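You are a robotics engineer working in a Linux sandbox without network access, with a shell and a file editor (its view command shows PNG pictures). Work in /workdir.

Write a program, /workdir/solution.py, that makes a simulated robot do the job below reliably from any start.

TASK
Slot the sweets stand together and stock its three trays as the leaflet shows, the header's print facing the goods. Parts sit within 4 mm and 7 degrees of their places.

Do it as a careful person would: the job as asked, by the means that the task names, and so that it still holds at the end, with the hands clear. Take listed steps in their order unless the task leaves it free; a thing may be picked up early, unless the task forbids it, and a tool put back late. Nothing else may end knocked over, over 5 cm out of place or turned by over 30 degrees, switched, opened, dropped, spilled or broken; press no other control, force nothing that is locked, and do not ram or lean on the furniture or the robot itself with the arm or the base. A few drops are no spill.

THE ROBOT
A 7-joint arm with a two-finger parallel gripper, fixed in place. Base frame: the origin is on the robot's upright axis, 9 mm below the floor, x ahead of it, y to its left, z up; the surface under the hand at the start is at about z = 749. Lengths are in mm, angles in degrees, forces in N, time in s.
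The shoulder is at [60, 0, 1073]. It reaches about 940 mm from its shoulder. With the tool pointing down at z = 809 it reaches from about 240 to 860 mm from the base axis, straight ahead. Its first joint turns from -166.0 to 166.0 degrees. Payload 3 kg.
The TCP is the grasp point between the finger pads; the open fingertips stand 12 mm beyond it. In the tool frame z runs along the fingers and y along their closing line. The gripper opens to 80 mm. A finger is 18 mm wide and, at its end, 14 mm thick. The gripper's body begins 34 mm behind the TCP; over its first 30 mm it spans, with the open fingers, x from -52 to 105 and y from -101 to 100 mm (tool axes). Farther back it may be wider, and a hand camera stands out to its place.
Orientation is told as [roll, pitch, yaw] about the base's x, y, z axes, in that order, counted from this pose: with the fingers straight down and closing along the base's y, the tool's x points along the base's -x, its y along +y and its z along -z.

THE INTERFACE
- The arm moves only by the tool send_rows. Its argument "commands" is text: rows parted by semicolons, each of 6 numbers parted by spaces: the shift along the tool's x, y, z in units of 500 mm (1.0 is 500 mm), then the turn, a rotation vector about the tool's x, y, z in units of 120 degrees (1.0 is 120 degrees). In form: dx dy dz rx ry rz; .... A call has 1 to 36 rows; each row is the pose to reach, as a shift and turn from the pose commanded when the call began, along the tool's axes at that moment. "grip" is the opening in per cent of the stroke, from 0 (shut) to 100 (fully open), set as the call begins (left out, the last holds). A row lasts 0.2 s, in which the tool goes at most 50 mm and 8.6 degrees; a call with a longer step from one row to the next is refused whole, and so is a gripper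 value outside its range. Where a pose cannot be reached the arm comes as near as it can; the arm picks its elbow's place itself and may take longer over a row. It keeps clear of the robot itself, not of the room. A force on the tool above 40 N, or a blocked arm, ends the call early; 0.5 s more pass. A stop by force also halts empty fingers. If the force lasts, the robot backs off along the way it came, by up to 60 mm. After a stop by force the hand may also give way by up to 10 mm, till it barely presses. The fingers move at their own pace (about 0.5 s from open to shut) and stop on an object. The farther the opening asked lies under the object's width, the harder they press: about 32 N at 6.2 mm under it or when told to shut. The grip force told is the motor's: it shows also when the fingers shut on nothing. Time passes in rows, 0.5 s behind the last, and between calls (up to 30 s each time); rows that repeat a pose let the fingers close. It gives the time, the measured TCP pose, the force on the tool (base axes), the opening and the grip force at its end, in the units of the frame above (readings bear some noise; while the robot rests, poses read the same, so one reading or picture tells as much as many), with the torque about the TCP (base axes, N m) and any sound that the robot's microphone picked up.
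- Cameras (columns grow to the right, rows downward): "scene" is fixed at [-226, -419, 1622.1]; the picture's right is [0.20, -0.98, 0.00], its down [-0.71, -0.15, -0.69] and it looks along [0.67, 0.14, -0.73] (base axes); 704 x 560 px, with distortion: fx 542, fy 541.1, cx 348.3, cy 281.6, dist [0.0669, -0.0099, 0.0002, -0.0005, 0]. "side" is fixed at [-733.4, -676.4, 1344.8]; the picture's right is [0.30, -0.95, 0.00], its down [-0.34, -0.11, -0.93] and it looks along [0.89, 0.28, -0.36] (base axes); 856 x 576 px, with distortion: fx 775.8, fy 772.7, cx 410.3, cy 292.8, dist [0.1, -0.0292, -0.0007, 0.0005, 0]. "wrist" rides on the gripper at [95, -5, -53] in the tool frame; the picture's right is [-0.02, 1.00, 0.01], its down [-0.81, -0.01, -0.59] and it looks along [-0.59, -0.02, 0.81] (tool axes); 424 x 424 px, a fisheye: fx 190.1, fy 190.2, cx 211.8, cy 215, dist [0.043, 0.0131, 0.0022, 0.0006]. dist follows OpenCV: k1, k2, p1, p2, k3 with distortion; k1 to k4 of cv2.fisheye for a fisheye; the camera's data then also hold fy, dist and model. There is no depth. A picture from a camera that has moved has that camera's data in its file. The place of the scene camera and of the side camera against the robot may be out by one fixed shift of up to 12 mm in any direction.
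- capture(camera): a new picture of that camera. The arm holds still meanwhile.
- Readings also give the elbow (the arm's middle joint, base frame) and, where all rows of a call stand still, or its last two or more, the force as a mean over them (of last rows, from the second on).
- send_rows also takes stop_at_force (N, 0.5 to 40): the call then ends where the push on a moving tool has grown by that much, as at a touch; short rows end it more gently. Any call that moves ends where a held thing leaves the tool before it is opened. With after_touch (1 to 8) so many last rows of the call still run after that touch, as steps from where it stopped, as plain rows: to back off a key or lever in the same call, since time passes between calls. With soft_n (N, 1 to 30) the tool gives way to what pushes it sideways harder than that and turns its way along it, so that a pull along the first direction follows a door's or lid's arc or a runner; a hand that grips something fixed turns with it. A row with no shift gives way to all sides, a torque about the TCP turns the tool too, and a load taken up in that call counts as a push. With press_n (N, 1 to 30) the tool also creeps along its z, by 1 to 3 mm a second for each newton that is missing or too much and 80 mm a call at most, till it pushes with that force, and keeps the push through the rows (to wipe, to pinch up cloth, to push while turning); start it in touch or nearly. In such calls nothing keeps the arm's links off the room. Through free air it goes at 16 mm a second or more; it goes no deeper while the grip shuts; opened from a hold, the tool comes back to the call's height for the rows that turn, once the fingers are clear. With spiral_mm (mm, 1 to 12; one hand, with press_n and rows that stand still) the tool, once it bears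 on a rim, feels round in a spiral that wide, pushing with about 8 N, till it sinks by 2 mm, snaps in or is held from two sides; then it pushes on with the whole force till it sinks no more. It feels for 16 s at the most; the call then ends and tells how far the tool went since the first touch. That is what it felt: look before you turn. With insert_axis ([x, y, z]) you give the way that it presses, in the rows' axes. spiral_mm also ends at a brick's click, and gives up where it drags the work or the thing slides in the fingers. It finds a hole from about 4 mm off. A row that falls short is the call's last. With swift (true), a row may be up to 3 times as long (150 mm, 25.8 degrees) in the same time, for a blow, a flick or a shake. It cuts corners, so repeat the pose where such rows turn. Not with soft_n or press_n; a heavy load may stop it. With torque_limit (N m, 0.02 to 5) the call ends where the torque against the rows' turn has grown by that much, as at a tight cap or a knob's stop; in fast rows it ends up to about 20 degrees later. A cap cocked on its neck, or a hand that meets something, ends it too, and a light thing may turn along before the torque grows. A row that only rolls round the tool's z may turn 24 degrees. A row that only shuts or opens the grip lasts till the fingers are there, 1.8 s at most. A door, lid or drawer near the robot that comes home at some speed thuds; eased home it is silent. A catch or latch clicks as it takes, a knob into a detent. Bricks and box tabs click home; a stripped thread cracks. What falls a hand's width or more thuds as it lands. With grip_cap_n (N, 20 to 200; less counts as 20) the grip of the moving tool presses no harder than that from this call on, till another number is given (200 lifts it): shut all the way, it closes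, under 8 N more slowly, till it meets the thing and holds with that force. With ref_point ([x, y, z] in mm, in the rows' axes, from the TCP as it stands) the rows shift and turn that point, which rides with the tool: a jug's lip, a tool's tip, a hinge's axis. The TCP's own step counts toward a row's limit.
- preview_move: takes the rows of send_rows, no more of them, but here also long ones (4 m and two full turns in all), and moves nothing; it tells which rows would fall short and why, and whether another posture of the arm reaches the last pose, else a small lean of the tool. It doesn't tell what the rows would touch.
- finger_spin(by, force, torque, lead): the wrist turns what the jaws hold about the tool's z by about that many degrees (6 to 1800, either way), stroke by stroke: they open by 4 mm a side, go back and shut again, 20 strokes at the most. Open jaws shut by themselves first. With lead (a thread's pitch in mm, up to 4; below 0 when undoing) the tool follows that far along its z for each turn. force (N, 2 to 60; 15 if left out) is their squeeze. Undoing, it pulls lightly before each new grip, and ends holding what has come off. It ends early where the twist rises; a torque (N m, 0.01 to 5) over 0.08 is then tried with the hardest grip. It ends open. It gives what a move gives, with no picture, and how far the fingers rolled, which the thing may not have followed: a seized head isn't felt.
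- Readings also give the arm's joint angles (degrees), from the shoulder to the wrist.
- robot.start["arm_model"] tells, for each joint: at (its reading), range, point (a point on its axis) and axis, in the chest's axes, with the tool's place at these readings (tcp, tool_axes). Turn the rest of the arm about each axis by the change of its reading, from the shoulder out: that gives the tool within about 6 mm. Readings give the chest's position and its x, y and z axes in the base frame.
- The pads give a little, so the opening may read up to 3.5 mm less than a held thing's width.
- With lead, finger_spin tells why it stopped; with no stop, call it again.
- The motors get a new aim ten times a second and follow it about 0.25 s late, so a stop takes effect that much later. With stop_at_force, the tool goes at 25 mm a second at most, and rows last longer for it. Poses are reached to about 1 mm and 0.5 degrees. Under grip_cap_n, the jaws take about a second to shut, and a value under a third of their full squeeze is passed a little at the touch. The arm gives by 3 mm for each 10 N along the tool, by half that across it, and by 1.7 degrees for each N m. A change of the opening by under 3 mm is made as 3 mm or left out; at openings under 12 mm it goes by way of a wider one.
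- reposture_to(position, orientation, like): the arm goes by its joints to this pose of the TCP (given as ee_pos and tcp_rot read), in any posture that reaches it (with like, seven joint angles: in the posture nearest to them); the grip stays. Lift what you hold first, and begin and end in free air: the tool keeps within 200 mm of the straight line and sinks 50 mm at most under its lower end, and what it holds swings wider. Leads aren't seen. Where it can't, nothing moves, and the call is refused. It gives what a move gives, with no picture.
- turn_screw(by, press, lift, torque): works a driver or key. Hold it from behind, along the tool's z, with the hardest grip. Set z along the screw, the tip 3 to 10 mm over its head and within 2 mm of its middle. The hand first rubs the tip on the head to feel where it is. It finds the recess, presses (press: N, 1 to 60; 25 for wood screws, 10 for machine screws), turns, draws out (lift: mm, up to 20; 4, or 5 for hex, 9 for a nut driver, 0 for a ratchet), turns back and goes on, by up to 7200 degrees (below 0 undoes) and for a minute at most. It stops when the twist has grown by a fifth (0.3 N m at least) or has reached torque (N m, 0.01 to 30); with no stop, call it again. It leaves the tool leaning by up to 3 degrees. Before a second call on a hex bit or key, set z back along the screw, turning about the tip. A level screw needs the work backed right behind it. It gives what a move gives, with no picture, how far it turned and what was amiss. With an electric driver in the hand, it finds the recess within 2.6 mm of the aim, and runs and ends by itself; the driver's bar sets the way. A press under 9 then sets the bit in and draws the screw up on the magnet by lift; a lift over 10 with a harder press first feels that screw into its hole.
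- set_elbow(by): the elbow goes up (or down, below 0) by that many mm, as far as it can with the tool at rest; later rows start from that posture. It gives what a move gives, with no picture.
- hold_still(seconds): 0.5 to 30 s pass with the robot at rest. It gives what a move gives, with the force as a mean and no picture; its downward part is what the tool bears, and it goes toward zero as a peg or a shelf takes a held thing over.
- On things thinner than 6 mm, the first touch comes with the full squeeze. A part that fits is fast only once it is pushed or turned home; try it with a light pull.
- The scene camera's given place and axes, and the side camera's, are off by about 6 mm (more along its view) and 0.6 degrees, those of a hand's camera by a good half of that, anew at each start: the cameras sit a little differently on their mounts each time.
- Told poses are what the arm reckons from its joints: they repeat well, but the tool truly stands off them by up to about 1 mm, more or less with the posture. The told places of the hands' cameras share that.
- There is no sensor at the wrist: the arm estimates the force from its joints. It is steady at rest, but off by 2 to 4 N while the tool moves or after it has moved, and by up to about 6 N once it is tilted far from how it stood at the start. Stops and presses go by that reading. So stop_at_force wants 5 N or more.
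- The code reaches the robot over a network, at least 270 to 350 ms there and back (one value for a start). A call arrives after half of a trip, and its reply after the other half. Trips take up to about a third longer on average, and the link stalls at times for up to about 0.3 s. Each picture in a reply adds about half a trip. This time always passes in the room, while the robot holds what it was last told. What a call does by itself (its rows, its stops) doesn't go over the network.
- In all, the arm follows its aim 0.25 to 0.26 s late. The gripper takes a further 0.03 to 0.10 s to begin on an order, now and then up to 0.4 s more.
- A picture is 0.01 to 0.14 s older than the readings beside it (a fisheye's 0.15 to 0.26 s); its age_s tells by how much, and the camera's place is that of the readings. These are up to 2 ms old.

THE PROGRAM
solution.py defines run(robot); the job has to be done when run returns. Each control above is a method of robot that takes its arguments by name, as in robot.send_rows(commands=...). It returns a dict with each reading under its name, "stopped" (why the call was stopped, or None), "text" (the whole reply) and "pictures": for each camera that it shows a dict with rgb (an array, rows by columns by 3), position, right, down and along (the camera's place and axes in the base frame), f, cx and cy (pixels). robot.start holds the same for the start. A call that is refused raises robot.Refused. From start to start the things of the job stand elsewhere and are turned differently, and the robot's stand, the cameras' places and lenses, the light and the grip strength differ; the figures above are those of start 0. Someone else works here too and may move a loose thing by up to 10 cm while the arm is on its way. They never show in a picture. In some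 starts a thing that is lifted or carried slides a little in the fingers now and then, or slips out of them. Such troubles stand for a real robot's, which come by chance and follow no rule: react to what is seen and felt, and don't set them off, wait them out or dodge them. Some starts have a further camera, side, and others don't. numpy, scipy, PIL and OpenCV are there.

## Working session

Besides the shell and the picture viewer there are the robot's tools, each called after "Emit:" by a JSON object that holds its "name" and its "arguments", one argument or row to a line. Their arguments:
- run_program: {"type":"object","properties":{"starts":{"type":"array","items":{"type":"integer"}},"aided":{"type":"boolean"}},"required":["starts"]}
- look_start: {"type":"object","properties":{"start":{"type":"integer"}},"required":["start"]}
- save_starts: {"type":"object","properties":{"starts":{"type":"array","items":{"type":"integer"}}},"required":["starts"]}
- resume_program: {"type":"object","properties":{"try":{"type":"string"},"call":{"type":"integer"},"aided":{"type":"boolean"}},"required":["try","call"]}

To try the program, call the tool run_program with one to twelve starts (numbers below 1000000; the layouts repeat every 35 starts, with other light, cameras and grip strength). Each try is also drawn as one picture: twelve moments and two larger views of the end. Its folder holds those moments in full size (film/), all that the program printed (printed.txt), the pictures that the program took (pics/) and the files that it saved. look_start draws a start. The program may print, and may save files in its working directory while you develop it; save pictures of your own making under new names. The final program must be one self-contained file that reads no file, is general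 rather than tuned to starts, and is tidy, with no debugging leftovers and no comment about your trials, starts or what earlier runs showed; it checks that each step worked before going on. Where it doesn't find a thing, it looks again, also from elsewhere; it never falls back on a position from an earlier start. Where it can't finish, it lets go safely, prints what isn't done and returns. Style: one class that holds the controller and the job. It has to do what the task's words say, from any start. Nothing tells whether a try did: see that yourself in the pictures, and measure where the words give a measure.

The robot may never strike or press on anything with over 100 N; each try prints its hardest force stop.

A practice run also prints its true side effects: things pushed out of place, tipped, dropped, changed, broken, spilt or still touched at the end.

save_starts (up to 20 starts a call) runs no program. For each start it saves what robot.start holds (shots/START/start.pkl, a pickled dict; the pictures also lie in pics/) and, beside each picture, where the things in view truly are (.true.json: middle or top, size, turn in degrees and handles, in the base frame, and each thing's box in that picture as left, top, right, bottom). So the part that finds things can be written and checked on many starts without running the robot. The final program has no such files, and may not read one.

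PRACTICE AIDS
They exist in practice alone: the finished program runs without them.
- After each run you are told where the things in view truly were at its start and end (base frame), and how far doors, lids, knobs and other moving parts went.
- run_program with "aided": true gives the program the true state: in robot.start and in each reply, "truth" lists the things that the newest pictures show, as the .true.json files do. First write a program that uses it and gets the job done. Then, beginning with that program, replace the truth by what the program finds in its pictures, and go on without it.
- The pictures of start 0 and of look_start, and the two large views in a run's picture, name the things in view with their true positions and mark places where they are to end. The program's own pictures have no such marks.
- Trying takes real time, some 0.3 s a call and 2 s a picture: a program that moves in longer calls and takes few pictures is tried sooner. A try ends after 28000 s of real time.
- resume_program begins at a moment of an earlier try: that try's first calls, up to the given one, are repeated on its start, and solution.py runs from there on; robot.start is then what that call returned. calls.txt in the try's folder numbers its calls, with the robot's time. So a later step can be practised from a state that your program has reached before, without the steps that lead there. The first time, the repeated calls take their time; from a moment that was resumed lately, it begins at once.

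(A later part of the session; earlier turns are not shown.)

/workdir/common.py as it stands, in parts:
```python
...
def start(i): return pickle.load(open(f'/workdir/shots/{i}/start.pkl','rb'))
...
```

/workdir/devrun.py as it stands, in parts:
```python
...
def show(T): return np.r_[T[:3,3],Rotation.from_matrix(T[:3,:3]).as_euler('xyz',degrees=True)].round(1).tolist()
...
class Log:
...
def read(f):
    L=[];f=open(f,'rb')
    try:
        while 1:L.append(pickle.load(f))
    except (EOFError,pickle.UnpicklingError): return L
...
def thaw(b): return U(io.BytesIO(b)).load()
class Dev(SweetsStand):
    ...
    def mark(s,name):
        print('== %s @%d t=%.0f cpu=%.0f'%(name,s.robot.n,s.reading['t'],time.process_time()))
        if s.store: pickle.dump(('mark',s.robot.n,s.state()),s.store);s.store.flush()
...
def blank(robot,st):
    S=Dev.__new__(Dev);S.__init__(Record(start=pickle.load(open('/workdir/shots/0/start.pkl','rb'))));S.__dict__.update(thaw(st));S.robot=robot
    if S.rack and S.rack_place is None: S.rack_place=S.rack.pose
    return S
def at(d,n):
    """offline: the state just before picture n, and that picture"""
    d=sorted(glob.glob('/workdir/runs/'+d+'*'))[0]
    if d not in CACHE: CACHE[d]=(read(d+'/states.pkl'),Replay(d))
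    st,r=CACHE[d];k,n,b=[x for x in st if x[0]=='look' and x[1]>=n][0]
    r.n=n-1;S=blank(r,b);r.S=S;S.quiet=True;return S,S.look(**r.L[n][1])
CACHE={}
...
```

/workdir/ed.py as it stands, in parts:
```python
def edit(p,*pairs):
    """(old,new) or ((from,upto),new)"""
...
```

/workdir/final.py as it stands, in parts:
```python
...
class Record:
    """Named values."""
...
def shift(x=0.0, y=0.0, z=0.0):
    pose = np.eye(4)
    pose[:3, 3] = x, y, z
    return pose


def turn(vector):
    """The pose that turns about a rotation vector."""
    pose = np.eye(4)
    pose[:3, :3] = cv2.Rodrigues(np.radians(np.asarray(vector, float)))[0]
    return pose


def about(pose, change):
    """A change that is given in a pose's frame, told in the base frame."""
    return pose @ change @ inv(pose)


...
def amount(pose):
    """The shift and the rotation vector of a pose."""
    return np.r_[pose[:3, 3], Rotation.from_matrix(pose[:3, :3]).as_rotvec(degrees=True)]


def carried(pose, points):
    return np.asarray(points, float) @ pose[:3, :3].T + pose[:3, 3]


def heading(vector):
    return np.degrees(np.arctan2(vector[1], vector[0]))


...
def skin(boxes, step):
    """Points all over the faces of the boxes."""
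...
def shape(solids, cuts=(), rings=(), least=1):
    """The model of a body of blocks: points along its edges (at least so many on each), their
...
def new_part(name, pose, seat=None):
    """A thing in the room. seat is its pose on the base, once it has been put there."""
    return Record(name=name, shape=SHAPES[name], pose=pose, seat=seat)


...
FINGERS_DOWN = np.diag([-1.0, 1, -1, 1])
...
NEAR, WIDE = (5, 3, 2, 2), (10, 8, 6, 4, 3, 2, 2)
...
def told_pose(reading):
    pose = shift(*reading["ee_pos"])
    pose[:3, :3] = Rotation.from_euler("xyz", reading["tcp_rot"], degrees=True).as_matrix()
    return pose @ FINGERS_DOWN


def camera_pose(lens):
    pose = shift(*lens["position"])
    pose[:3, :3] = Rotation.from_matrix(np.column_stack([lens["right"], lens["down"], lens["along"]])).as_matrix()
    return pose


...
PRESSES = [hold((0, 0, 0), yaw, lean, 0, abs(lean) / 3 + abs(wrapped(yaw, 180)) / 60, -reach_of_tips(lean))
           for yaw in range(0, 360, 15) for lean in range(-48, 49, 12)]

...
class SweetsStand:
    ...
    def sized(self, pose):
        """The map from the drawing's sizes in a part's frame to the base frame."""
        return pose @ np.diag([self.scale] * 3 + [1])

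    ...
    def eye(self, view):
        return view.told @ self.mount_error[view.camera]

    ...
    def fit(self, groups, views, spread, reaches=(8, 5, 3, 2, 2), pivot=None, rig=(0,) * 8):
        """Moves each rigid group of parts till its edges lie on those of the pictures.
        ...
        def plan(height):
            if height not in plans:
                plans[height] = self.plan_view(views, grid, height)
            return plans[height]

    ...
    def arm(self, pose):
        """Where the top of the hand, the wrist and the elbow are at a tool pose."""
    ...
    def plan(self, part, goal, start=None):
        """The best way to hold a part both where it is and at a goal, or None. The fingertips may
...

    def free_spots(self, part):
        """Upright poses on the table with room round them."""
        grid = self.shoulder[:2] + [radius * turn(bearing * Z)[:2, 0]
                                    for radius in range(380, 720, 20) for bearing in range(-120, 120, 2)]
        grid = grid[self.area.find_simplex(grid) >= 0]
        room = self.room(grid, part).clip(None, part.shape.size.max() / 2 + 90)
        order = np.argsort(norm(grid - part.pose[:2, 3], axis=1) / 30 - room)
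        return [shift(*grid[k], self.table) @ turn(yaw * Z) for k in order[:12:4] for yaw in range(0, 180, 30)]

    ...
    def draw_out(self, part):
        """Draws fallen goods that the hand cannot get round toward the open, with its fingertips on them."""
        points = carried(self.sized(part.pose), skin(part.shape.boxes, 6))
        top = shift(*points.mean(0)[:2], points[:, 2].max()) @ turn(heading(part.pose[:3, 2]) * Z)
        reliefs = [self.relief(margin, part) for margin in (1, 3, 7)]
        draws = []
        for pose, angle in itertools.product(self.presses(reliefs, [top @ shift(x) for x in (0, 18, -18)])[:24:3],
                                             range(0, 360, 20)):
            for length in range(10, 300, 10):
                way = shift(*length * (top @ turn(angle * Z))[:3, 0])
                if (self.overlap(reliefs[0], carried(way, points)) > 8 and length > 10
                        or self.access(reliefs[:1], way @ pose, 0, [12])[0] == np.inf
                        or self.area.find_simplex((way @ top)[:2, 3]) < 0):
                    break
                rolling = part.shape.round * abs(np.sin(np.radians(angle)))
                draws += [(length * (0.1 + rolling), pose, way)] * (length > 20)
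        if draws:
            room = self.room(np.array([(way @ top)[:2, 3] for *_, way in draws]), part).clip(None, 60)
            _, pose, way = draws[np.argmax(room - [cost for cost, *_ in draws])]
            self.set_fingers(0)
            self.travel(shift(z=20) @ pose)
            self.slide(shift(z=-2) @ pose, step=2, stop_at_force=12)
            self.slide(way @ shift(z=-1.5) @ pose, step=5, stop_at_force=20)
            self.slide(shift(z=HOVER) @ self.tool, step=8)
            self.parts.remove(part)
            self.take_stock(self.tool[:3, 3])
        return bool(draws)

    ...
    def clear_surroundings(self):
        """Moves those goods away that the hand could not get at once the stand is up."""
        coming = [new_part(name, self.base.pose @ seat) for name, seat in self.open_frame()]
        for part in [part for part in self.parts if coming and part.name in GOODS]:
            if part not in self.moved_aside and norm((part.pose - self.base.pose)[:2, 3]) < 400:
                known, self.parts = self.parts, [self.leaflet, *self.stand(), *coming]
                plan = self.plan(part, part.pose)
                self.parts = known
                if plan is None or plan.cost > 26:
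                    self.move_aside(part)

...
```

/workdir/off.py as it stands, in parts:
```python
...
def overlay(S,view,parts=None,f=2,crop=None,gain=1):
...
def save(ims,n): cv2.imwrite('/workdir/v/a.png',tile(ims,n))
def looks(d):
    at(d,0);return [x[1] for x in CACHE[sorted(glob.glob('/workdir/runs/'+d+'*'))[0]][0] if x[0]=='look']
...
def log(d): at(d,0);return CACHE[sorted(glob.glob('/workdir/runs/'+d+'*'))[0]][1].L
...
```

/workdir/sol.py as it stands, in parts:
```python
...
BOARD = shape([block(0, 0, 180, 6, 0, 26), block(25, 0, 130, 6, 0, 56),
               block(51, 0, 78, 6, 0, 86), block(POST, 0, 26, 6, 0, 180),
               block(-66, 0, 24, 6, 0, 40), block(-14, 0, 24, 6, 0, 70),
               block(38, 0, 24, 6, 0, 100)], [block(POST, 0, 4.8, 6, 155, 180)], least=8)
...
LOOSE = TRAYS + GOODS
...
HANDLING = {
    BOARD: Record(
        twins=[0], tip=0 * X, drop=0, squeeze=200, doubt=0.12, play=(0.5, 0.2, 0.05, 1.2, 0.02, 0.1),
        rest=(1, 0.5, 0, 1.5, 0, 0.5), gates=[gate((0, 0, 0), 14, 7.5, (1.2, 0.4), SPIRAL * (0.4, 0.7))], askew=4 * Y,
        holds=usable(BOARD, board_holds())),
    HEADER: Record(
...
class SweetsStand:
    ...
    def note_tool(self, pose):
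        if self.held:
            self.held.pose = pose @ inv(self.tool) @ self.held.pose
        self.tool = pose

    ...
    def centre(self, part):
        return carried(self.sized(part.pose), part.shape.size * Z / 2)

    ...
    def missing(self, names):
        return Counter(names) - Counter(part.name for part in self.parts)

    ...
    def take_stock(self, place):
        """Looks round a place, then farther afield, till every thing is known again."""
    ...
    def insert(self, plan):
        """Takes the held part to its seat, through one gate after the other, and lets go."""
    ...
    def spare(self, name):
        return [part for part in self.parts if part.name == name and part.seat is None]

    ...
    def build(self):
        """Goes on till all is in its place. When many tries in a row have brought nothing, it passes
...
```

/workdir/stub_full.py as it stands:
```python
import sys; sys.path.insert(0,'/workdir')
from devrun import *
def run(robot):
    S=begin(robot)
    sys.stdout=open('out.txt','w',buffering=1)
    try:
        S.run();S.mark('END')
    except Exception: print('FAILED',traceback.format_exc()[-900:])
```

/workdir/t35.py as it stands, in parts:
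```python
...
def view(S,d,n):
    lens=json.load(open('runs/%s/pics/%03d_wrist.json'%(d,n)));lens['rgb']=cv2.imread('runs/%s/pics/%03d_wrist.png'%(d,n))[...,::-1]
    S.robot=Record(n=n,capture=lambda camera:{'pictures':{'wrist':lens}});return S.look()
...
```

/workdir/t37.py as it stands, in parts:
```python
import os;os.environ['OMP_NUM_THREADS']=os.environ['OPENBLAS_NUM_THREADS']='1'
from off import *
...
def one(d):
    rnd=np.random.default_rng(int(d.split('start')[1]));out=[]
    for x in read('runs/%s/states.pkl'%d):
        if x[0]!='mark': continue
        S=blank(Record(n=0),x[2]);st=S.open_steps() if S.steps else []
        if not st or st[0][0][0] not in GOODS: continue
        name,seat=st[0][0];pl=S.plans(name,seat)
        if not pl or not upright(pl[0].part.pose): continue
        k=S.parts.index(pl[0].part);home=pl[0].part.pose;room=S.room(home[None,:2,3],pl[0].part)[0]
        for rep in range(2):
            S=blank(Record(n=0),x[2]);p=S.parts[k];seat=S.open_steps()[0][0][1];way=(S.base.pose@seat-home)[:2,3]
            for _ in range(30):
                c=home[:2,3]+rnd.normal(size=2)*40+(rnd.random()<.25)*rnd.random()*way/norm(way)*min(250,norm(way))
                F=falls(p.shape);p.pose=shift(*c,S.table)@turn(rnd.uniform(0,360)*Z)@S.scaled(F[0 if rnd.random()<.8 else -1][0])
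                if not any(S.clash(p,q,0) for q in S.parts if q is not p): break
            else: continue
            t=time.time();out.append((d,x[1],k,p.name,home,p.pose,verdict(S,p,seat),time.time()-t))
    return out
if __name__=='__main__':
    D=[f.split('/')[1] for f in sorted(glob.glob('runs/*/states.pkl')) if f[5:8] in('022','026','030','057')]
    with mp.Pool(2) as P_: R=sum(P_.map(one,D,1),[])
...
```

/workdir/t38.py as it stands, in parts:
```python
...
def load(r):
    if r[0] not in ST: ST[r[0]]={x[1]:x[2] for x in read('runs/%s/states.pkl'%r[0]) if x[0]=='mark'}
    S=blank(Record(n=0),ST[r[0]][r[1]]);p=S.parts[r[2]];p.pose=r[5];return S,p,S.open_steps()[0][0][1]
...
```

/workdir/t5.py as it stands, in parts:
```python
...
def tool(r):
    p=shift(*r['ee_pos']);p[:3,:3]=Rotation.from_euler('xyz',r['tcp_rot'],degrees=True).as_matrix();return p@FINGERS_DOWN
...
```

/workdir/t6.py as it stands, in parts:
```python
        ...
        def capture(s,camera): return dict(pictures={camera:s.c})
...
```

View /workdir/v/a.png

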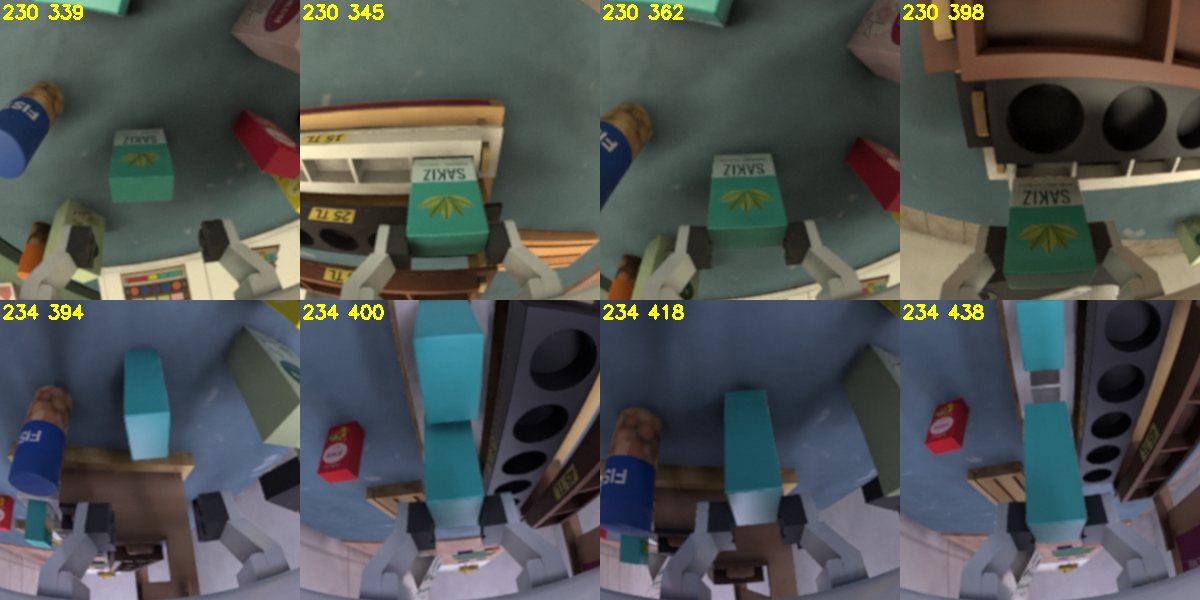

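```bash
cd /workdir && sed -n '300,309p' runs/058_start230/calls.txt | tr '\n' ';'; echo; sed -n '354,363p' runs/058_start234/calls.txt | tr '\n' ';'; cat > solution.py <<'E'
def run(robot):
    print(robot.start['text'][:900])
E
```

```text
300 730.1 s send_rows;301 731.8 s send_rows;302 732.1 s capture;303 734.1 s send_rows;304 735.6 s send_rows;305 737.0 s send_rows;306 739.5 s send_rows;307 745.2 s send_rows;308 746.7 s send_rows;309 747.1 s capture;
354 858.5 s send_rows;355 860.3 s send_rows;356 860.6 s capture;357 862.6 s send_rows;358 864.5 s send_rows;359 866.1 s send_rows;360 868.5 s send_rows;361 871.6 s send_rows;362 873.2 s send_rows;363 873.5 s capture;
```

Emit:
{"name": "resume_program", "arguments": {
  "try": "058_start230",
  "call": 305
}}

```text
start 230: the program ran to its end; ended at 737 s after 0 calls; force stops 0; side effects: st mint0 is still touched; picture: runs/059_start230/film.png
truly, at the start (base frame, mm): side board middle [91.0, 737.0, 828.0], turned 44.0 degrees; side board middle [116.0, 761.0, 828.0], turned 44.0 degrees; white stand tray middle [-36.0, 604.0, 747.0], turned -60.0 degrees; mint gum pack middle [557.0, 247.0, 765.0], turned -73.0 degrees; mint gum pack middle [442.0, 582.0, 765.0], turned 1.0 degrees; lemon drop pack middle [546.0, 411.0, 765.0], turned -16.0 degrees; cherry drop pack middle [517.0, 341.0, 765.0], turned 88.0 degrees; cherry drop pack middle [487.0, 475.0, 765.0], turned -89.0 degrees; black stand tray middle [40.0, 669.0, 747.0], turned -49.0 degrees; hazelnut tube middle [400.0, 130.0, 773.0], turned -173.0 degrees; peanut tube middle [401.0, 259.0, 773.0], turned -157.0 degrees; raisin tube middle [486.0, 400.0, 773.0], turned 41.0 degrees; peanut tube middle [538.0, 165.0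, 773.0], turned -76.0 degrees; hazelnut tube middle [717.0, 158.0, 773.0], turned 121.0 degrees; brown stand tray middle [175.0, 359.0, 747.0], turned 143.0 degrees; rose delight pack middle [497.0, 49.0, 773.0], turned -135.0 degrees
truly, at the end (base frame, mm): side board middle [379.0, 431.0, 827.0], turned -28.0 degrees; side board middle [170.0, 541.0, 827.0], turned -28.0 degrees; white stand tray middle [245.0, 429.0, 776.0], turned -28.0 degrees; mint gum pack middle [166.0, 467.0, 814.0], turned -28.0 degrees; mint gum pack middle [455.0, 193.0, 765.0], turned -90.0 degrees; lemon drop pack middle [546.0, 411.0, 765.0], turned -16.0 degrees; cherry drop pack middle [517.0, 341.0, 765.0], turned 88.0 degrees; cherry drop pack middle [487.0, 475.0, 765.0], turned -89.0 degrees; black stand tray middle [268.0, 474.0, 805.0], turned -28.0 degrees; hazelnut tube middle [400.0, 130.0, 773.0], turned -173.0 degrees; peanut tube middle [401.0, 259.0, 773.0], turned -157.0 degrees; raisin tube middle [486.0, 400.0, 773.0], turned 41.0 degrees; peanut tube middle [538.0, 165.0, 773.0], turned -76.0 degrees; hazelnut tube middle [717.0, 158.0, 773.0], turned 121.0 degrees; brown stand tray middle [292.0, 518.0, 834.0], turned -28.0 degrees; rose delight pack middle [497.0, 49.0, 773.0], turned -135.0 degrees
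t: 737.0
ee_pos: [167.8, 470.8, 845.0]
tcp_rot: [0.1, 6.1, 62.2]
ft_force: [0.4, -0.7, 0.0]
ft_torque: [-0.13, 0.11, 0.03]
width: 37.2
finger_force: 20.0
joint angles: [83.2, 14.9, -6.1, 136.6, 5.7, 34.7, 10.1]
elbow: [88.1, 157.8, 1357.0]
joints allow a turn about the tool's z of: [130.0, -260.0]
chest position: [0.1, -0.0, 1073.1]
chest axes: [[1.0, 0.0, 0.0], [0.0, 1.0, 0.0], [0.0, 0.0, 1.0]]
stopped in row 2: the force on the tool changed by as much as was asked; the commanded pose now lies on the row's line, as far along as the tool got
```

```bash
cd /workdir && cp final.py solution.py && cat > t39.py <<'E'
from t35 import *
def setup(d,n,scale,xy,yaw,z):
    S=mark('057_start220',300);S.parts=[];S.scale=scale;S.mount_error['wrist']=np.eye(4)
    j=json.load(open('runs/%s/pics/000_wrist.json'%d));c=camera_pose(j)
    st=pickle.load(open('shots/%s/start.pkl'%d.split('start')[1],'rb'));S.mount=inv(told_pose(st))@camera_pose(st['pictures']['wrist'])
    S.held=None;S.reading=dict(S.reading,width=37.2 if '230' in d else 21)
    v=view(S,d,n);p=new_part('mint pack',shift(*xy,z)@turn(yaw*Z));S.parts=[p];S.held=p;S.grip=inv(S.tool)@p.pose
    return S,v,p
CASES=[('058_start230',345,.967,(167.5,471),62,805.5),('058_start234',400,.98,(575,347.5),30.5,814.2)]
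if __name__=='__main__':
  ims=[]
  for c in CASES:
    S,v,p=setup(*c);g=p.pose;print(show(S.tool@FINGERS_DOWN))
    ims.append(overlay(S,v,f=3,crop=(142,190,282,350)))
    frame = shift(*S.tool[:3, 3]) @ turn((heading(S.tool[:3, 1]) - 90) * Z)
    print('firm',S.fit([[p]],[v],(0.3,0.25,0.05,0.1,0.2,0.1),(3,2,2),frame));best=(0,)
    for dz in (0,-5,-10):
        o=[]
        for a in (0,5,-5,8,-8):
            p.pose=shift(z=dz)@about(frame,turn(a*Y))@g;q,=S.fit([[p]],[v],(0,0.25,4,0.1,4,0.1),WIDE,frame);m=amount(inv(frame)@p.pose@inv(g)@frame);o.append('%.2f(%.1f %.1f)'%(q,m[2],m[4]));best=max(best,(q,p.pose),key=lambda x:x[0])
        print(dz,*o)
    p.pose=best[1];ims.append(overlay(S,v,f=3,crop=(142,190,282,350)))
  save(ims,4)
E
ls shots | tr '\n' ' '
```

```text
0 1 10 105 11 12 13 14 140 15 16 17 18 19 2 20 21 22 23 24 25 26 27 28 29 3 30 31 32 33 34 35 36 4 5 6 7 70 8 9 
```

Emit:
{"name": "save_starts", "arguments": {
  "starts": [230,234]
}}

```text
shots/230: start.pkl, pics/000_scene.true.json, pics/000_wrist.true.json, pics/000_side.true.json
shots/234: start.pkl, pics/000_scene.true.json, pics/000_wrist.true.json, pics/000_side.true.json
```

```bash
cd /workdir && python3 t39.py
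```

```text
[167.7, 469.2, 847.8, -0.1, -0.1, 62.2]
firm [0.32683822]
0 0.44(3.2 -5.4) 0.51(-0.3 7.2) 0.46(3.1 -5.3) 0.52(-0.3 7.3) 0.36(-1.0 -10.5)
-5 0.53(-5.9 3.1) 0.52(-6.8 10.8) 0.63(-6.0 2.4) 0.54(-7.0 11.1) 0.57(-5.8 2.3)
-10 0.70(-13.4 5.2) 0.54(-6.5 10.4) 0.34(-8.8 -4.6) 0.52(-7.4 13.8) 0.51(-12.9 -6.0)
[577.0, 348.1, 874.4, 0.3, -16.2, 120.3]
firm [0.46977268]
0 0.53(1.2 -1.5) 0.57(1.9 0.4) 0.45(-1.8 -10.2) 0.63(-4.5 -1.3) 0.45(-1.8 -10.2)
-5 0.66(-4.5 -1.5) 0.63(-4.6 -1.3) 0.68(-3.9 -2.8) 0.59(-4.7 -1.3) 0.43(-1.8 -10.2)
-10 0.66(-4.5 -1.4) 0.61(-4.7 -1.4) 0.69(-3.8 -2.9) 0.56(-4.9 -1.4) 0.69(-3.6 -3.1)
```

View /workdir/v/a.png

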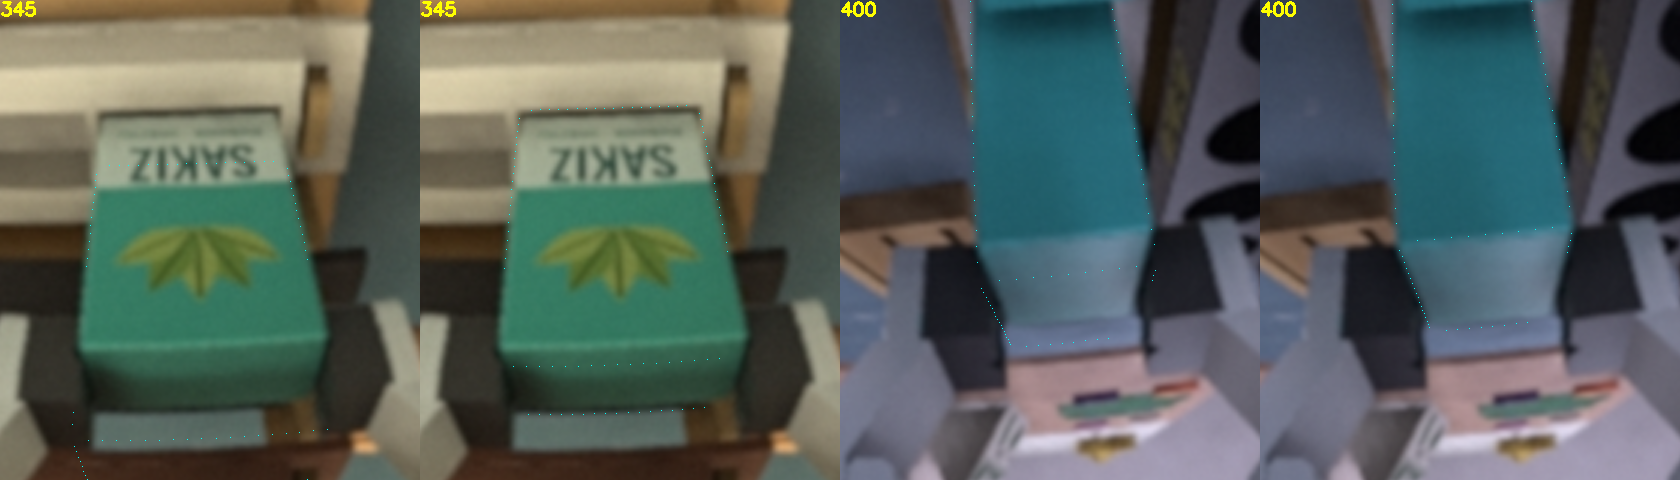

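```bash
cd /workdir && cat > t40.py <<'E'
import os;os.environ['OMP_NUM_THREADS']=os.environ['OPENBLAS_NUM_THREADS']='1'
from off import *
import multiprocessing as mp
cv2.setNumThreads(1)
def one(d):
    out=[];last=None
    for n in looks(d):
        st=thaw([x for x in list(CACHE.values())[-1][0] if x[0]=='look' and x[1]==n][0][2])
        if st['held'] is None: last=None;continue
        if last is not None and last>=2: continue
        last=(last or 0)+1
        S,v=at(d,n);p=S.held;frame=shift(*S.tool[:3,3])@turn((heading(S.tool[:3,1])-90)*Z);g=p.pose=S.tool@S.grip
        firm,=S.fit([[p]],[v],(0.3,0.25,0.5 if p.shape is BOARD else .05,0.1,0.2,0.1),(3,2,2),frame);F=[]
        for dz,a in [(0,a) for a in (0,2.5,-2.5,5,-5,8,-8)]+[(z,0) for z in (-5,-10,-15,-20)]:
            p.pose=shift(z=dz)@about(frame,turn(a*Y))@g;q,=S.fit([[p]],[v],(0,0.25,4,0.1,4,0.1),WIDE,frame);m=amount(inv(frame)@p.pose@inv(g)@frame);F.append((q,m[2],m[4]))
        p.pose=g;c=S.centre(p);T=[t for t in log(d)[n][2].get('truth',[]) if norm(np.subtract(t['centre'],c))<25]
        out.append((d,n,p.name,firm,HANDLING[p.shape].doubt,np.array(F),(frame[:3,:3].T@np.subtract(T[0]['centre'],c)).round(1) if T else None))
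    CACHE.clear();return out
if __name__=='__main__':
    D=[f.split('/')[1] for f in sorted(glob.glob('runs/*/states.pkl')) if f[5:8] in('030','057')]
    with mp.Pool(2) as P_: R=sum(P_.map(one,D,1),[])
    pickle.dump(R,open('held.pkl','wb'));print(len(R))
    for d,n,nm,firm,doubt,F,t in R:
        a,b=F[:7][F[:7,0].argmax()],F[F[:,0].argmax()]
        if b[0]>firm+doubt or t is not None and norm(t)>3.5: print(d[9:],n,nm[:7],'%.2f'%firm,'old %.2f %.1f %.1f'%tuple(a),'NEW %.2f %.1f %.1f'%tuple(b) if abs(a-b)[1:].max()>1 else '','true',t)
E
time timeout 570 python3 t40.py | cut -c1-110 | tail -70
```

```text
189 196 header 0.81 old 0.94 -0.5 -1.8  true None
189 284 mint pa 0.73 old 0.91 0.8 0.2  true [ 0.6  0.6 -0.4]
189 356 hazelnu 0.65 old 0.86 -0.3 -1.2  true [ 0.1  0.9 -0.2]
189 455 rose pa 0.70 old 0.94 0.7 -0.5  true [-0.3  1.  -0.2]
190 476 pistach 0.62 old 0.64 -0.1 -0.8 NEW 0.88 -5.0 0.2 true None
190 479 pistach 0.58 old 0.63 -4.1 -3.5 NEW 0.79 -5.0 0.0 true None
210 227 header 0.83 old 0.91 2.3 0.9  true None
210 279 mint pa 0.63 old 0.95 -4.4 0.4  true [ 0.4 -0.2 -5.7]
210 369 peanut  0.70 old 0.82 0.1 -1.4  true [0.2 0.7 0.4]
213 158 white t 0.84 old 0.90 0.6 -0.1  true [-0.1  0.7  0.2]
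213 529 white t 0.83 old 0.91 0.7 -0.2  true [0.1 0.4 0. ]
213 532 white t 0.86 old 0.94 0.7 -0.1  true [-0.2  0.5  0.5]
213 607 white t 0.85 old 0.92 0.7 -0.1  true [-0.4  0.5 -0. ]
218 50 lemon p 0.72 old 0.85 0.8 -0.5  true [-0.2 -0.2  0.2]
218 62 cherry  0.66 old 0.94 1.0 -0.6  true [ 0.3 -0.4  0.1]
218 135 white t 0.85 old 0.92 0.9 -0.2  true [0.5 0.2 0.7]
218 162 black t 0.61 old 0.91 1.0 -0.1  true [0.2 0.8 0.5]
218 189 brown t 0.79 old 0.86 0.8 -0.1  true [-0.3  0.9  0.1]
218 214 header 0.79 old 0.86 4.1 0.2  true None
218 326 cherry  0.73 old 0.86 0.5 -0.5  true [-0.1 -0.5  0.2]
218 395 raisin  0.69 old 0.89 0.8 0.2  true [-1.2  0.4 -0.2]
218 432 hazelnu 0.58 old 0.92 1.0 -0.3  true [0.6 0.2 0.8]
218 450 rose pa 0.75 old 0.90 1.2 0.7  true [-0.2  0.4 -0.8]
218 453 rose pa 0.73 old 0.96 -0.7 -0.5  true [ 0.7 -0.5 -1.1]
219 84 side bo 0.63 old 0.80 -3.8 -4.4  true [ 1.   0.5 -5.9]
219 327 hazelnu 0.71 old 0.84 0.3 0.4  true [-1.2  0.4  0. ]
219 345 peanut  0.77 old 0.91 0.7 -0.1  true [-0.2  0.3  0.9]
219 415 rose pa 0.67 old 0.93 0.9 -1.3  true [ 1.   0.3 -0.1]
219 451 pistach 0.58 old 0.97 -5.0 0.3  true None
219 523 mint pa 0.84 old 0.96 1.0 -0.1  true [-0.5 -0.1 -0.3]
220 351 hazelnu 0.70 old 0.87 -0.2 -1.3  true [-0.1 -0.2 -0. ]
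220 406 peanut  0.70 old 0.85 0.0 -1.5  true [ 0.4  0.4 -0.1]
221 141 white t 0.34 old 0.72 -0.8 0.2  true [-1.  -0.2 -0.6]
221 184 black t 0.82 old 0.91 -0.4 0.1  true [-0.1  0.6 -0.1]
221 237 header 0.70 old 0.92 -4.6 0.2  true None
222 338 peanut  0.75 old 0.92 -1.0 0.1  true [-1.1 -0.3  0.2]
222 412 rose pa 0.79 old 0.91 0.6 -0.9  true [-0.   0.1 -0.1]
223 277 lemon p 0.73 old 0.85 0.6 0.8  true [ 1.1 -0.1  0.1]
223 280 lemon p 0.80 old 0.93 0.7 0.5  true [ 0.5 -0.2  0.3]
223 349 peanut  0.63 old 0.91 0.7 0.2  true [-1.1  0.6  0.3]
223 416 hazelnu 0.74 old 0.91 0.7 0.3  true [-1.  -0.7  0.6]
223 436 raisin  0.64 old 0.84 -0.5 0.7  true [ 0.1 -0.1 -0. ]
223 452 raisin  0.70 old 0.90 1.1 -0.3  true [-0.2  0.5  0.2]
223 471 rose pa 0.61 old 0.98 -3.0 -0.1  true None
224 199 brown t 0.87 old 0.92 0.5 -0.1  true [-1.  -0.6  0.7]
224 438 hazelnu 0.75 old 0.90 0.5 0.2  true [-1.4 -0.   0.1]
224 457 rose pa 0.73 old 0.91 0.6 -1.6  true [ 1.5 -0.5  0. ]
225 378 hazelnu 0.76 old 0.88 0.1 -1.5  true [0.9 0.1 0.7]
225 396 peanut  0.78 old 0.90 0.7 -0.4  true [ 0.8 -0.1  1.1]
225 415 raisin  0.76 old 0.88 0.7 -0.5  true [1.  0.4 1.3]
225 433 peanut  0.70 old 0.88 0.4 -1.7  true [ 1.2 -0.3  1.6]
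225 470 rose pa 0.79 old 0.95 0.5 -1.5  true [1.3 0.6 0.3]
226 68 rose pa 0.68 old 0.87 -2.5 -0.7  true [ 0.4  0.7 -3.7]
226 298 mint pa 0.70 old 0.89 1.0 -0.5  true [-0.2  0.1  0.2]
226 317 mint pa 0.63 old 0.91 0.9 -0.3  true [-0.6  0.8 -0.1]
226 527 rose pa 0.47 old 0.70 -1.3 1.2 NEW 0.91 -5.4 -2.8 true [ 1.1 -0.5 -6.7]
226 530 rose pa 0.55 old 0.94 -4.1 -4.1  true [ 2.2 -0.7 -4.8]
226 566 pistach 0.81 old 0.96 0.8 0.2  true None
227 284 mint pa 0.76 old 0.93 0.4 -1.4  true [0.6 0.1 0.6]
227 305 lemon p 0.70 old 0.88 0.5 -1.4  true [0.7 0.8 1.3]
227 320 cherry  0.76 old 0.96 0.6 -1.0  true [1.2 1.1 1.4]
227 357 hazelnu 0.72 old 0.71 1.2 -0.8 NEW 0.86 0.0 -1.3 true [ 1.1 -0.3  0.6]
227 360 hazelnu 0.74 old 0.71 1.2 -0.8 NEW 0.86 0.1 -1.3 true [ 0.7 -0.6  0.4]
228 376 raisin  0.72 old 0.88 -1.0 1.4  true [-0.3 -0.7 -0.2]
228 428 rose pa 0.79 old 0.96 0.4 -0.3  true [0.2 0.1 0.3]
228 469 pistach 0.69 old 0.95 -2.3 -0.2  true None
229 52 side bo 0.50 old 0.78 -7.1 -0.5  true [-0.6 -0.8 -7.8]
229 170 brown t 0.41 old 0.79 -1.4 -2.1  true [-1.7  0.4 -2.6]
229 282 cherry  0.71 old 0.93 -3.1 -1.5  true [ 0.6  0.8 -3.8]
229 395 hazelnu 0.76 old 0.89 0.3 0.9  true [-1.6  0.6 -0.8]
real	3m15.759s
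user	6m19.663s
sys	0m2.042s
```

```bash
cd /workdir && python3 - <<'E'
import pickle,numpy as np
R=pickle.load(open('held.pkl','rb'));print(len(R))
for d,n,nm,firm,doubt,F,t in R:
    a,b=F[:7][F[:7,0].argmax()],F[F[:,0].argmax()]
    if b[0]>firm+doubt and abs(a-b)[1:].max()>1 and d<'030_start190' or t is not None and abs(t[2]+1-b[1]*(b[0]>firm+doubt))>2.6: print(d[9:],n,nm[:7],'%.2f'%firm,'old %.2f %.1f %.1f'%tuple(a),'NEW %.2f %.1f %.1f'%tuple(b),t)
E
grep -n "for angle in (0, 2.5" -B3 -A6 src/f_handle.py | head -14; grep -n "def room" -A10 src/f_handle.py | head -3; grep -h -c ASIDE runs/057*/out.txt | tr '\n' ' '
```

```text
762
185 466 rose pa 0.74 old 0.90 2.0 1.1 NEW 0.93 0.9 0.2 None
186 423 peanut  0.76 old 0.78 0.4 1.7 NEW 0.90 0.0 -1.1 [ 1.5 -0.2 -0.5]
188 190 header 0.82 old 0.87 -2.6 -0.3 NEW 0.88 -3.9 0.3 None
189 193 header 0.72 old 0.76 0.7 0.3 NEW 0.79 -4.6 3.5 None
228 394 peanut  0.90 old 0.92 -0.1 -0.3 NEW 0.92 -0.1 -0.3 [ 0.4 -0.3  1.7]
99-        gripped = part.pose = self.tool @ self.grip
100-        firm, = self.fit([[part]], [view], (0.3, 0.25, 0.5 if part.shape is BOARD else 0.05, 0.1, 0.2, 0.1), (3, 2, 2), frame)
101-        best, pose = firm + HANDLING[part.shape].doubt, part.pose
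102:        for angle in (0, 2.5, -2.5, 5, -5, 8, -8):
103-            part.pose = about(frame, turn(angle * Y)) @ gripped
104-            quality, = self.fit([[part]], [view], (0, 0.25, 4, 0.1, 4, 0.1), WIDE, frame)
105-            if quality > best:
106-                best, pose, self.grip = quality, part.pose, inv(self.tool) @ part.pose
107-        part.pose = pose
108-
337:    def room(self, places, part):
338-        """How much room a part would have at places on the table. The hand needs more of it at the
339-        leaflet, at the stand and in all that lies behind the stand."""
0 1 1 1 0 2 1 1 3 0 
```

```bash
cd /workdir && rm -rf /tmp/src_058 && cp -r src /tmp/src_058 && python3 - <<'E'
from ed import edit
edit('src/f_handle.py',
("""        for angle in (0, 2.5, -2.5, 5, -5, 8, -8):
            part.pose = about(frame, turn(angle * Y)) @ gripped
            quality, = self.fit([[part]], [view], (0, 0.25, 4, 0.1, 4, 0.1), WIDE, frame)
""","""        for sag, angle in [(0, a) for a in (0, 2.5, -2.5, 5, -5, 8, -8)] + [(z, 0) for z in (5, 10, 15, 20)]:
            part.pose = about(frame, shift(z=-sag) @ turn(angle * Y)) @ gripped
            quality = self.fit([[part]], [view], (0, 0.25, 4, 0.1, 4, 0.1), WIDE, frame)[0] - 0.05 * bool(sag)
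"""),
(("    def room(self, places, part):","    def free_spots("),'''    def distance(self, places, parts, behind=False):
        """How far places on the table are from parts and, if asked, from what lies behind them for the arm."""
        ground = np.vstack([carried(self.sized(p.pose), skin(p.shape.boxes, 15)) - self.shoulder for p in parts])[:, :2]
        if behind:
            ground = np.vstack([factor * ground for factor in np.linspace(1, 1.6, 7)])
        return cKDTree(ground).query(places - self.shoulder[:2])[0]

    def room(self, places, part):
        """How much room a part would have at places on the table. The hand needs more of it at and
        behind the stand and the leaflet."""
        return np.minimum(self.distance(places, [other for other in self.parts if other is not part]),
                          self.distance(places, [self.base, self.leaflet], behind=True) - 80)

'''),
('"""Moves those goods away that the hand could not get at once the stand is up."""','"""Moves those goods away that would be behind the header, or else hard to get at, once the stand is up."""'),
("if plan is None or plan.cost > 26:","if plan is None or plan.cost > 26 or self.distance(part.pose[:2, 3], coming[-1:], behind=True) < 55:"),
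("for x in (0, 18, -18)])[:24:3],","for x in (0, end, -end)])[:24:3],"),
("        draws = []\n","        draws, end = [], part.shape.size[2] / 3\n"))
edit('src/b_optics.py',("range(-48, 49, 12)","range(-60, 61, 12)"))
E
sh build.sh; diff /tmp/final_058.py final.py | grep -c '^[<>]'; grep -n "def free_spots" -B3 final.py | head -5
cat > t41.py <<'E'
from t37 import *
def one(d):
    S=blank(Record(n=0),[x for x in read('runs/%s/states.pkl'%d) if x[0]=='mark'][0][2]);o=[]
    S.pick=lambda p:None
    def put(p): o.append('%d>%d(c%d)'%(S.room(p.part.pose[:2,3],p.part),S.room(p.goal[:2,3],p.part),p.cost));p.part.pose=p.goal@p.twin
    S.set_down=put
    with contextlib.redirect_stdout(io.StringIO()) as f: S.clear_surroundings()
    return d[9:]+':'+' '.join(o)+' FAIL'*f.getvalue().count('False')
D=[f.split('/')[1] for f in sorted(glob.glob('runs/*/states.pkl')) if f[5:8] in('022','026','030','057')]
with mp.Pool(2) as P_: print(' | '.join(P_.map(one,D,1)))
E
time timeout 570 python3 t41.py
```

```text
36
1715-        return np.minimum(self.distance(places, [other for other in self.parts if other is not part]),
1716-                          self.distance(places, [self.base, self.leaflet], behind=True) - 80)
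1717-
1718:    def free_spots(self, part):
16:-78>91(c14) -73>69(c3) | 17:-78>83(c4) -76>68(c3) | 18:-77>82(c4) -56>71(c4) -77>63(c4) -6>54(c11) -36>49(c3) | 19:-68>60(c3) | 20:-76>67(c4) | 21:-32>88(c6) -75>71(c4) 10>44(c19) | 22:-78>63(c4) | 23:-75>65(c4) | 24:-58>76(c8) -76>74(c4) | 25:-75>101(c3) | 26:-76>102(c3) -76>69(c4) -75>63(c5) | 27:-78>88(c5) -73>63(c3) | 28:-77>91(c3) -78>66(c3) | 29:-77>62(c3) | 30:-78>85(c3) | 31:-76>77(c6) -9>51(c7) | 32:-77>90(c4) -74>71(c4) | 33:-76>62(c4) | 34:-75>50(c4) -77>39(c4) -32>33(c9) | 185:-75>79(c3) -59>69(c4) | 186:-76>78(c5) | 187:-50>76(c4) -78>59(c3) -38>53(c4) -74>44(c3) | 188: | 189:-69>83(c3) -76>72(c3) | 190:-77>56(c4) -76>56(c3) | 210:-78>87(c16) | 213:-75>60(c3) -79>49(c4) -42>38(c23) | 218:-77>88(c4) -77>52(c4) -76>52(c4) | 219:-76>53(c3) | 220:-76>81(c3) -60>70(c4) | 221:-76>77(c5) | 222:-77>75(c3) -50>60(c4) -38>52(c4) -74>44(c3) | 223: | 224:-76>84(c3) -69>72(c3) | 225:-76>57(c3) -77>57(c4) | 226:-78>89(c15) -74>68(c3) | 227:-78>83(c4) -76>68(c3) | 228:-55>81(c4) -77>82(c4) -77>64(c4) -6>54(c11) -36>48(c3) | 229:-68>65(c3)
real	0m36.475s
user	1m9.455s
sys	0m0.304s
```

```bash
cd /workdir && cat > stub_238.py <<'E'
import sys; sys.path.insert(0,'/workdir')
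from devrun import *
def run(robot):
    S=blank(Log(robot),open('/workdir/s238.pkl','rb').read())
    S.reading=r=robot.start;S.note_tool(told_pose(r));S.store=open('states.pkl','wb')
    S.mount=inv(S.tool)@camera_pose(S.robot.capture(camera='wrist')['pictures']['wrist'])
    sys.stdout=open('out.txt','w',buffering=1);S.quiet=False
    adv=Dev.advance;first=[1]
    def advance(s):
        if first: first.pop();s.parts.remove(s.spare('peanut tube')[0]);s.take_stock(np.array([549,495,740.]))
        if not s.spare('peanut tube') and not s.missing(LOOSE): raise End
        adv(s)
    Dev.advance=advance
    try: S.build()
    except End: pass
    except Exception: print('FAILED',traceback.format_exc()[-900:])
    S.mark('END')
E
cp stub_238.py solution.py
```

```text
(no output)
```

Emit:
{"name": "resume_program", "arguments": {
  "try": "058_start238",
  "call": 449,
  "aided": true
}}

```text
start 238: the program ran to its end; ended at 1287 s after 85 calls; force stops 0; side effects: the hand isn't clear of st sign; picture: runs/061_start238/film.png
truly, at the start (base frame, mm): side board middle [264.0, 742.0, 833.0], turned 79.0 degrees; side board middle [271.0, 775.0, 833.0], turned 79.0 degrees; white stand tray middle [49.0, 559.0, 752.0], turned 125.0 degrees; mint gum pack middle [655.0, 402.0, 770.0], turned -161.0 degrees; mint gum pack middle [827.0, 216.0, 770.0], turned 7.0 degrees; lemon drop pack middle [521.0, 182.0, 770.0], turned -141.0 degrees; cherry drop pack middle [451.0, 172.0, 770.0], turned 23.0 degrees; cherry drop pack middle [619.0, 483.0, 770.0], turned 161.0 degrees; black stand tray middle [195.0, 655.0, 752.0], turned -46.0 degrees; hazelnut tube middle [523.0, 75.0, 778.0], turned -11.0 degrees; peanut tube middle [530.0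, 597.0, 778.0], turned 77.0 degrees; raisin tube middle [549.0, 148.0, 778.0], turned 165.0 degrees; peanut tube middle [595.0, 322.0, 778.0], turned 47.0 degrees; hazelnut tube middle [316.0, 275.0, 778.0], turned -39.0 degrees; brown stand tray middle [96.0, 642.0, 752.0], turned 131.0 degrees; rose delight pack middle [517.0, 263.0, 778.0], turned 39.0 degrees
truly, at the end (base frame, mm): side board middle [477.0, 359.0, 832.0], turned -46.0 degrees; side board middle [312.0, 527.0, 832.0], turned -46.0 degrees; white stand tray middle [349.0, 399.0, 780.0], turned 134.0 degrees; mint gum pack middle [319.0, 430.0, 804.0], turned -46.0 degrees; mint gum pack middle [288.0, 462.0, 804.0], turned -46.0 degrees; lemon drop pack middle [350.0, 399.0, 804.0], turned -45.0 degrees; cherry drop pack middle [379.0, 369.0, 804.0], turned 134.0 degrees; cherry drop pack middle [410.0, 336.0, 804.0], turned -46.0 degrees; black stand tray middle [385.0, 434.0, 809.0], turned -46.0 degrees; hazelnut tube middle [323.0, 496.0, 841.0], turned 33.0 degrees; peanut tube middle [414.0, 403.0, 841.0], turned -47.0 degrees; raisin tube middle [384.0, 434.0, 841.0], turned 150.0 degrees; peanut tube middle [354.0, 465.0, 841.0], turned -128.0 degrees; hazelnut tube middle [446.0, 372.0, 841.0], turned -45.0 degrees; brown stand tray middle [420.0, 468.0, 838.0], turned 134.0 degrees; rose delight pack middle [517.0, 263.0, 778.0], turned 39.0 degrees
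```

```bash
cd /workdir && cp /tmp/final_058.py solution.py; d=$(ls -d runs/*_start238 | tail -1); echo $d; grep -v "^   sits\|^   fit" $d/out.txt | cut -c1-170 | head -50
```

```text
runs/061_start238
   top 0.16 0.93 540
FOUND True [('peanut tube', [518.5, 514.4, 755.1, 0.1, 89.6, -33.6])]
== peanut tube @21 t=1132 cpu=3
   plan hazelnut tube cost 3.9 open 18/10 rise 0.0 [0.0, 0.0, 57.4, 0.0, 0.0, 50.0] [375.0, 47.0, -275.0, -0.0, 0.0, 3.0]
   width 33.0 33.0 20.7
   gate [0 0] [0. 0.] True [ 0.1 -0.6 -5.1] -1.3
   off [ 0.1 -0.2  0.1  0.1 -0.3  0.1] [0.8, -1.9, 1.3]
== peanut tube @39 t=1170 cpu=6
ASIDE peanut tube False
   out [ 700.   43. -288.   58.   14.  -77.] [ 18. -24.] -75.0
   top 0.16 0.91 549
FOUND True [('peanut tube', [538.1, 492.6, 755.9, -0.5, 89.9, -34.7])]
== peanut tube @65 t=1244 cpu=10
   plan peanut tube cost 52.0 open 18/10 rise 4.5 [-6.6, 0.0, 72.2, 0.0, -46.0, 0.0] [703.0, 40.0, -310.0, 42.0, 12.0, -74.0]
   width 31.8 33.0 20.7
   gate [0 0] [0. 0.] True [ 0.2 -0.9 -4.3] -0.2
   off [ 0.4 -1.3  6.  -0.2 -0.1 -0.2] [-0.6, -3.0, 0.0]
== END @85 t=1286 cpu=13
```

```bash
cd /workdir && cp stub_full.py solution.py
```

```text
(no output)
```

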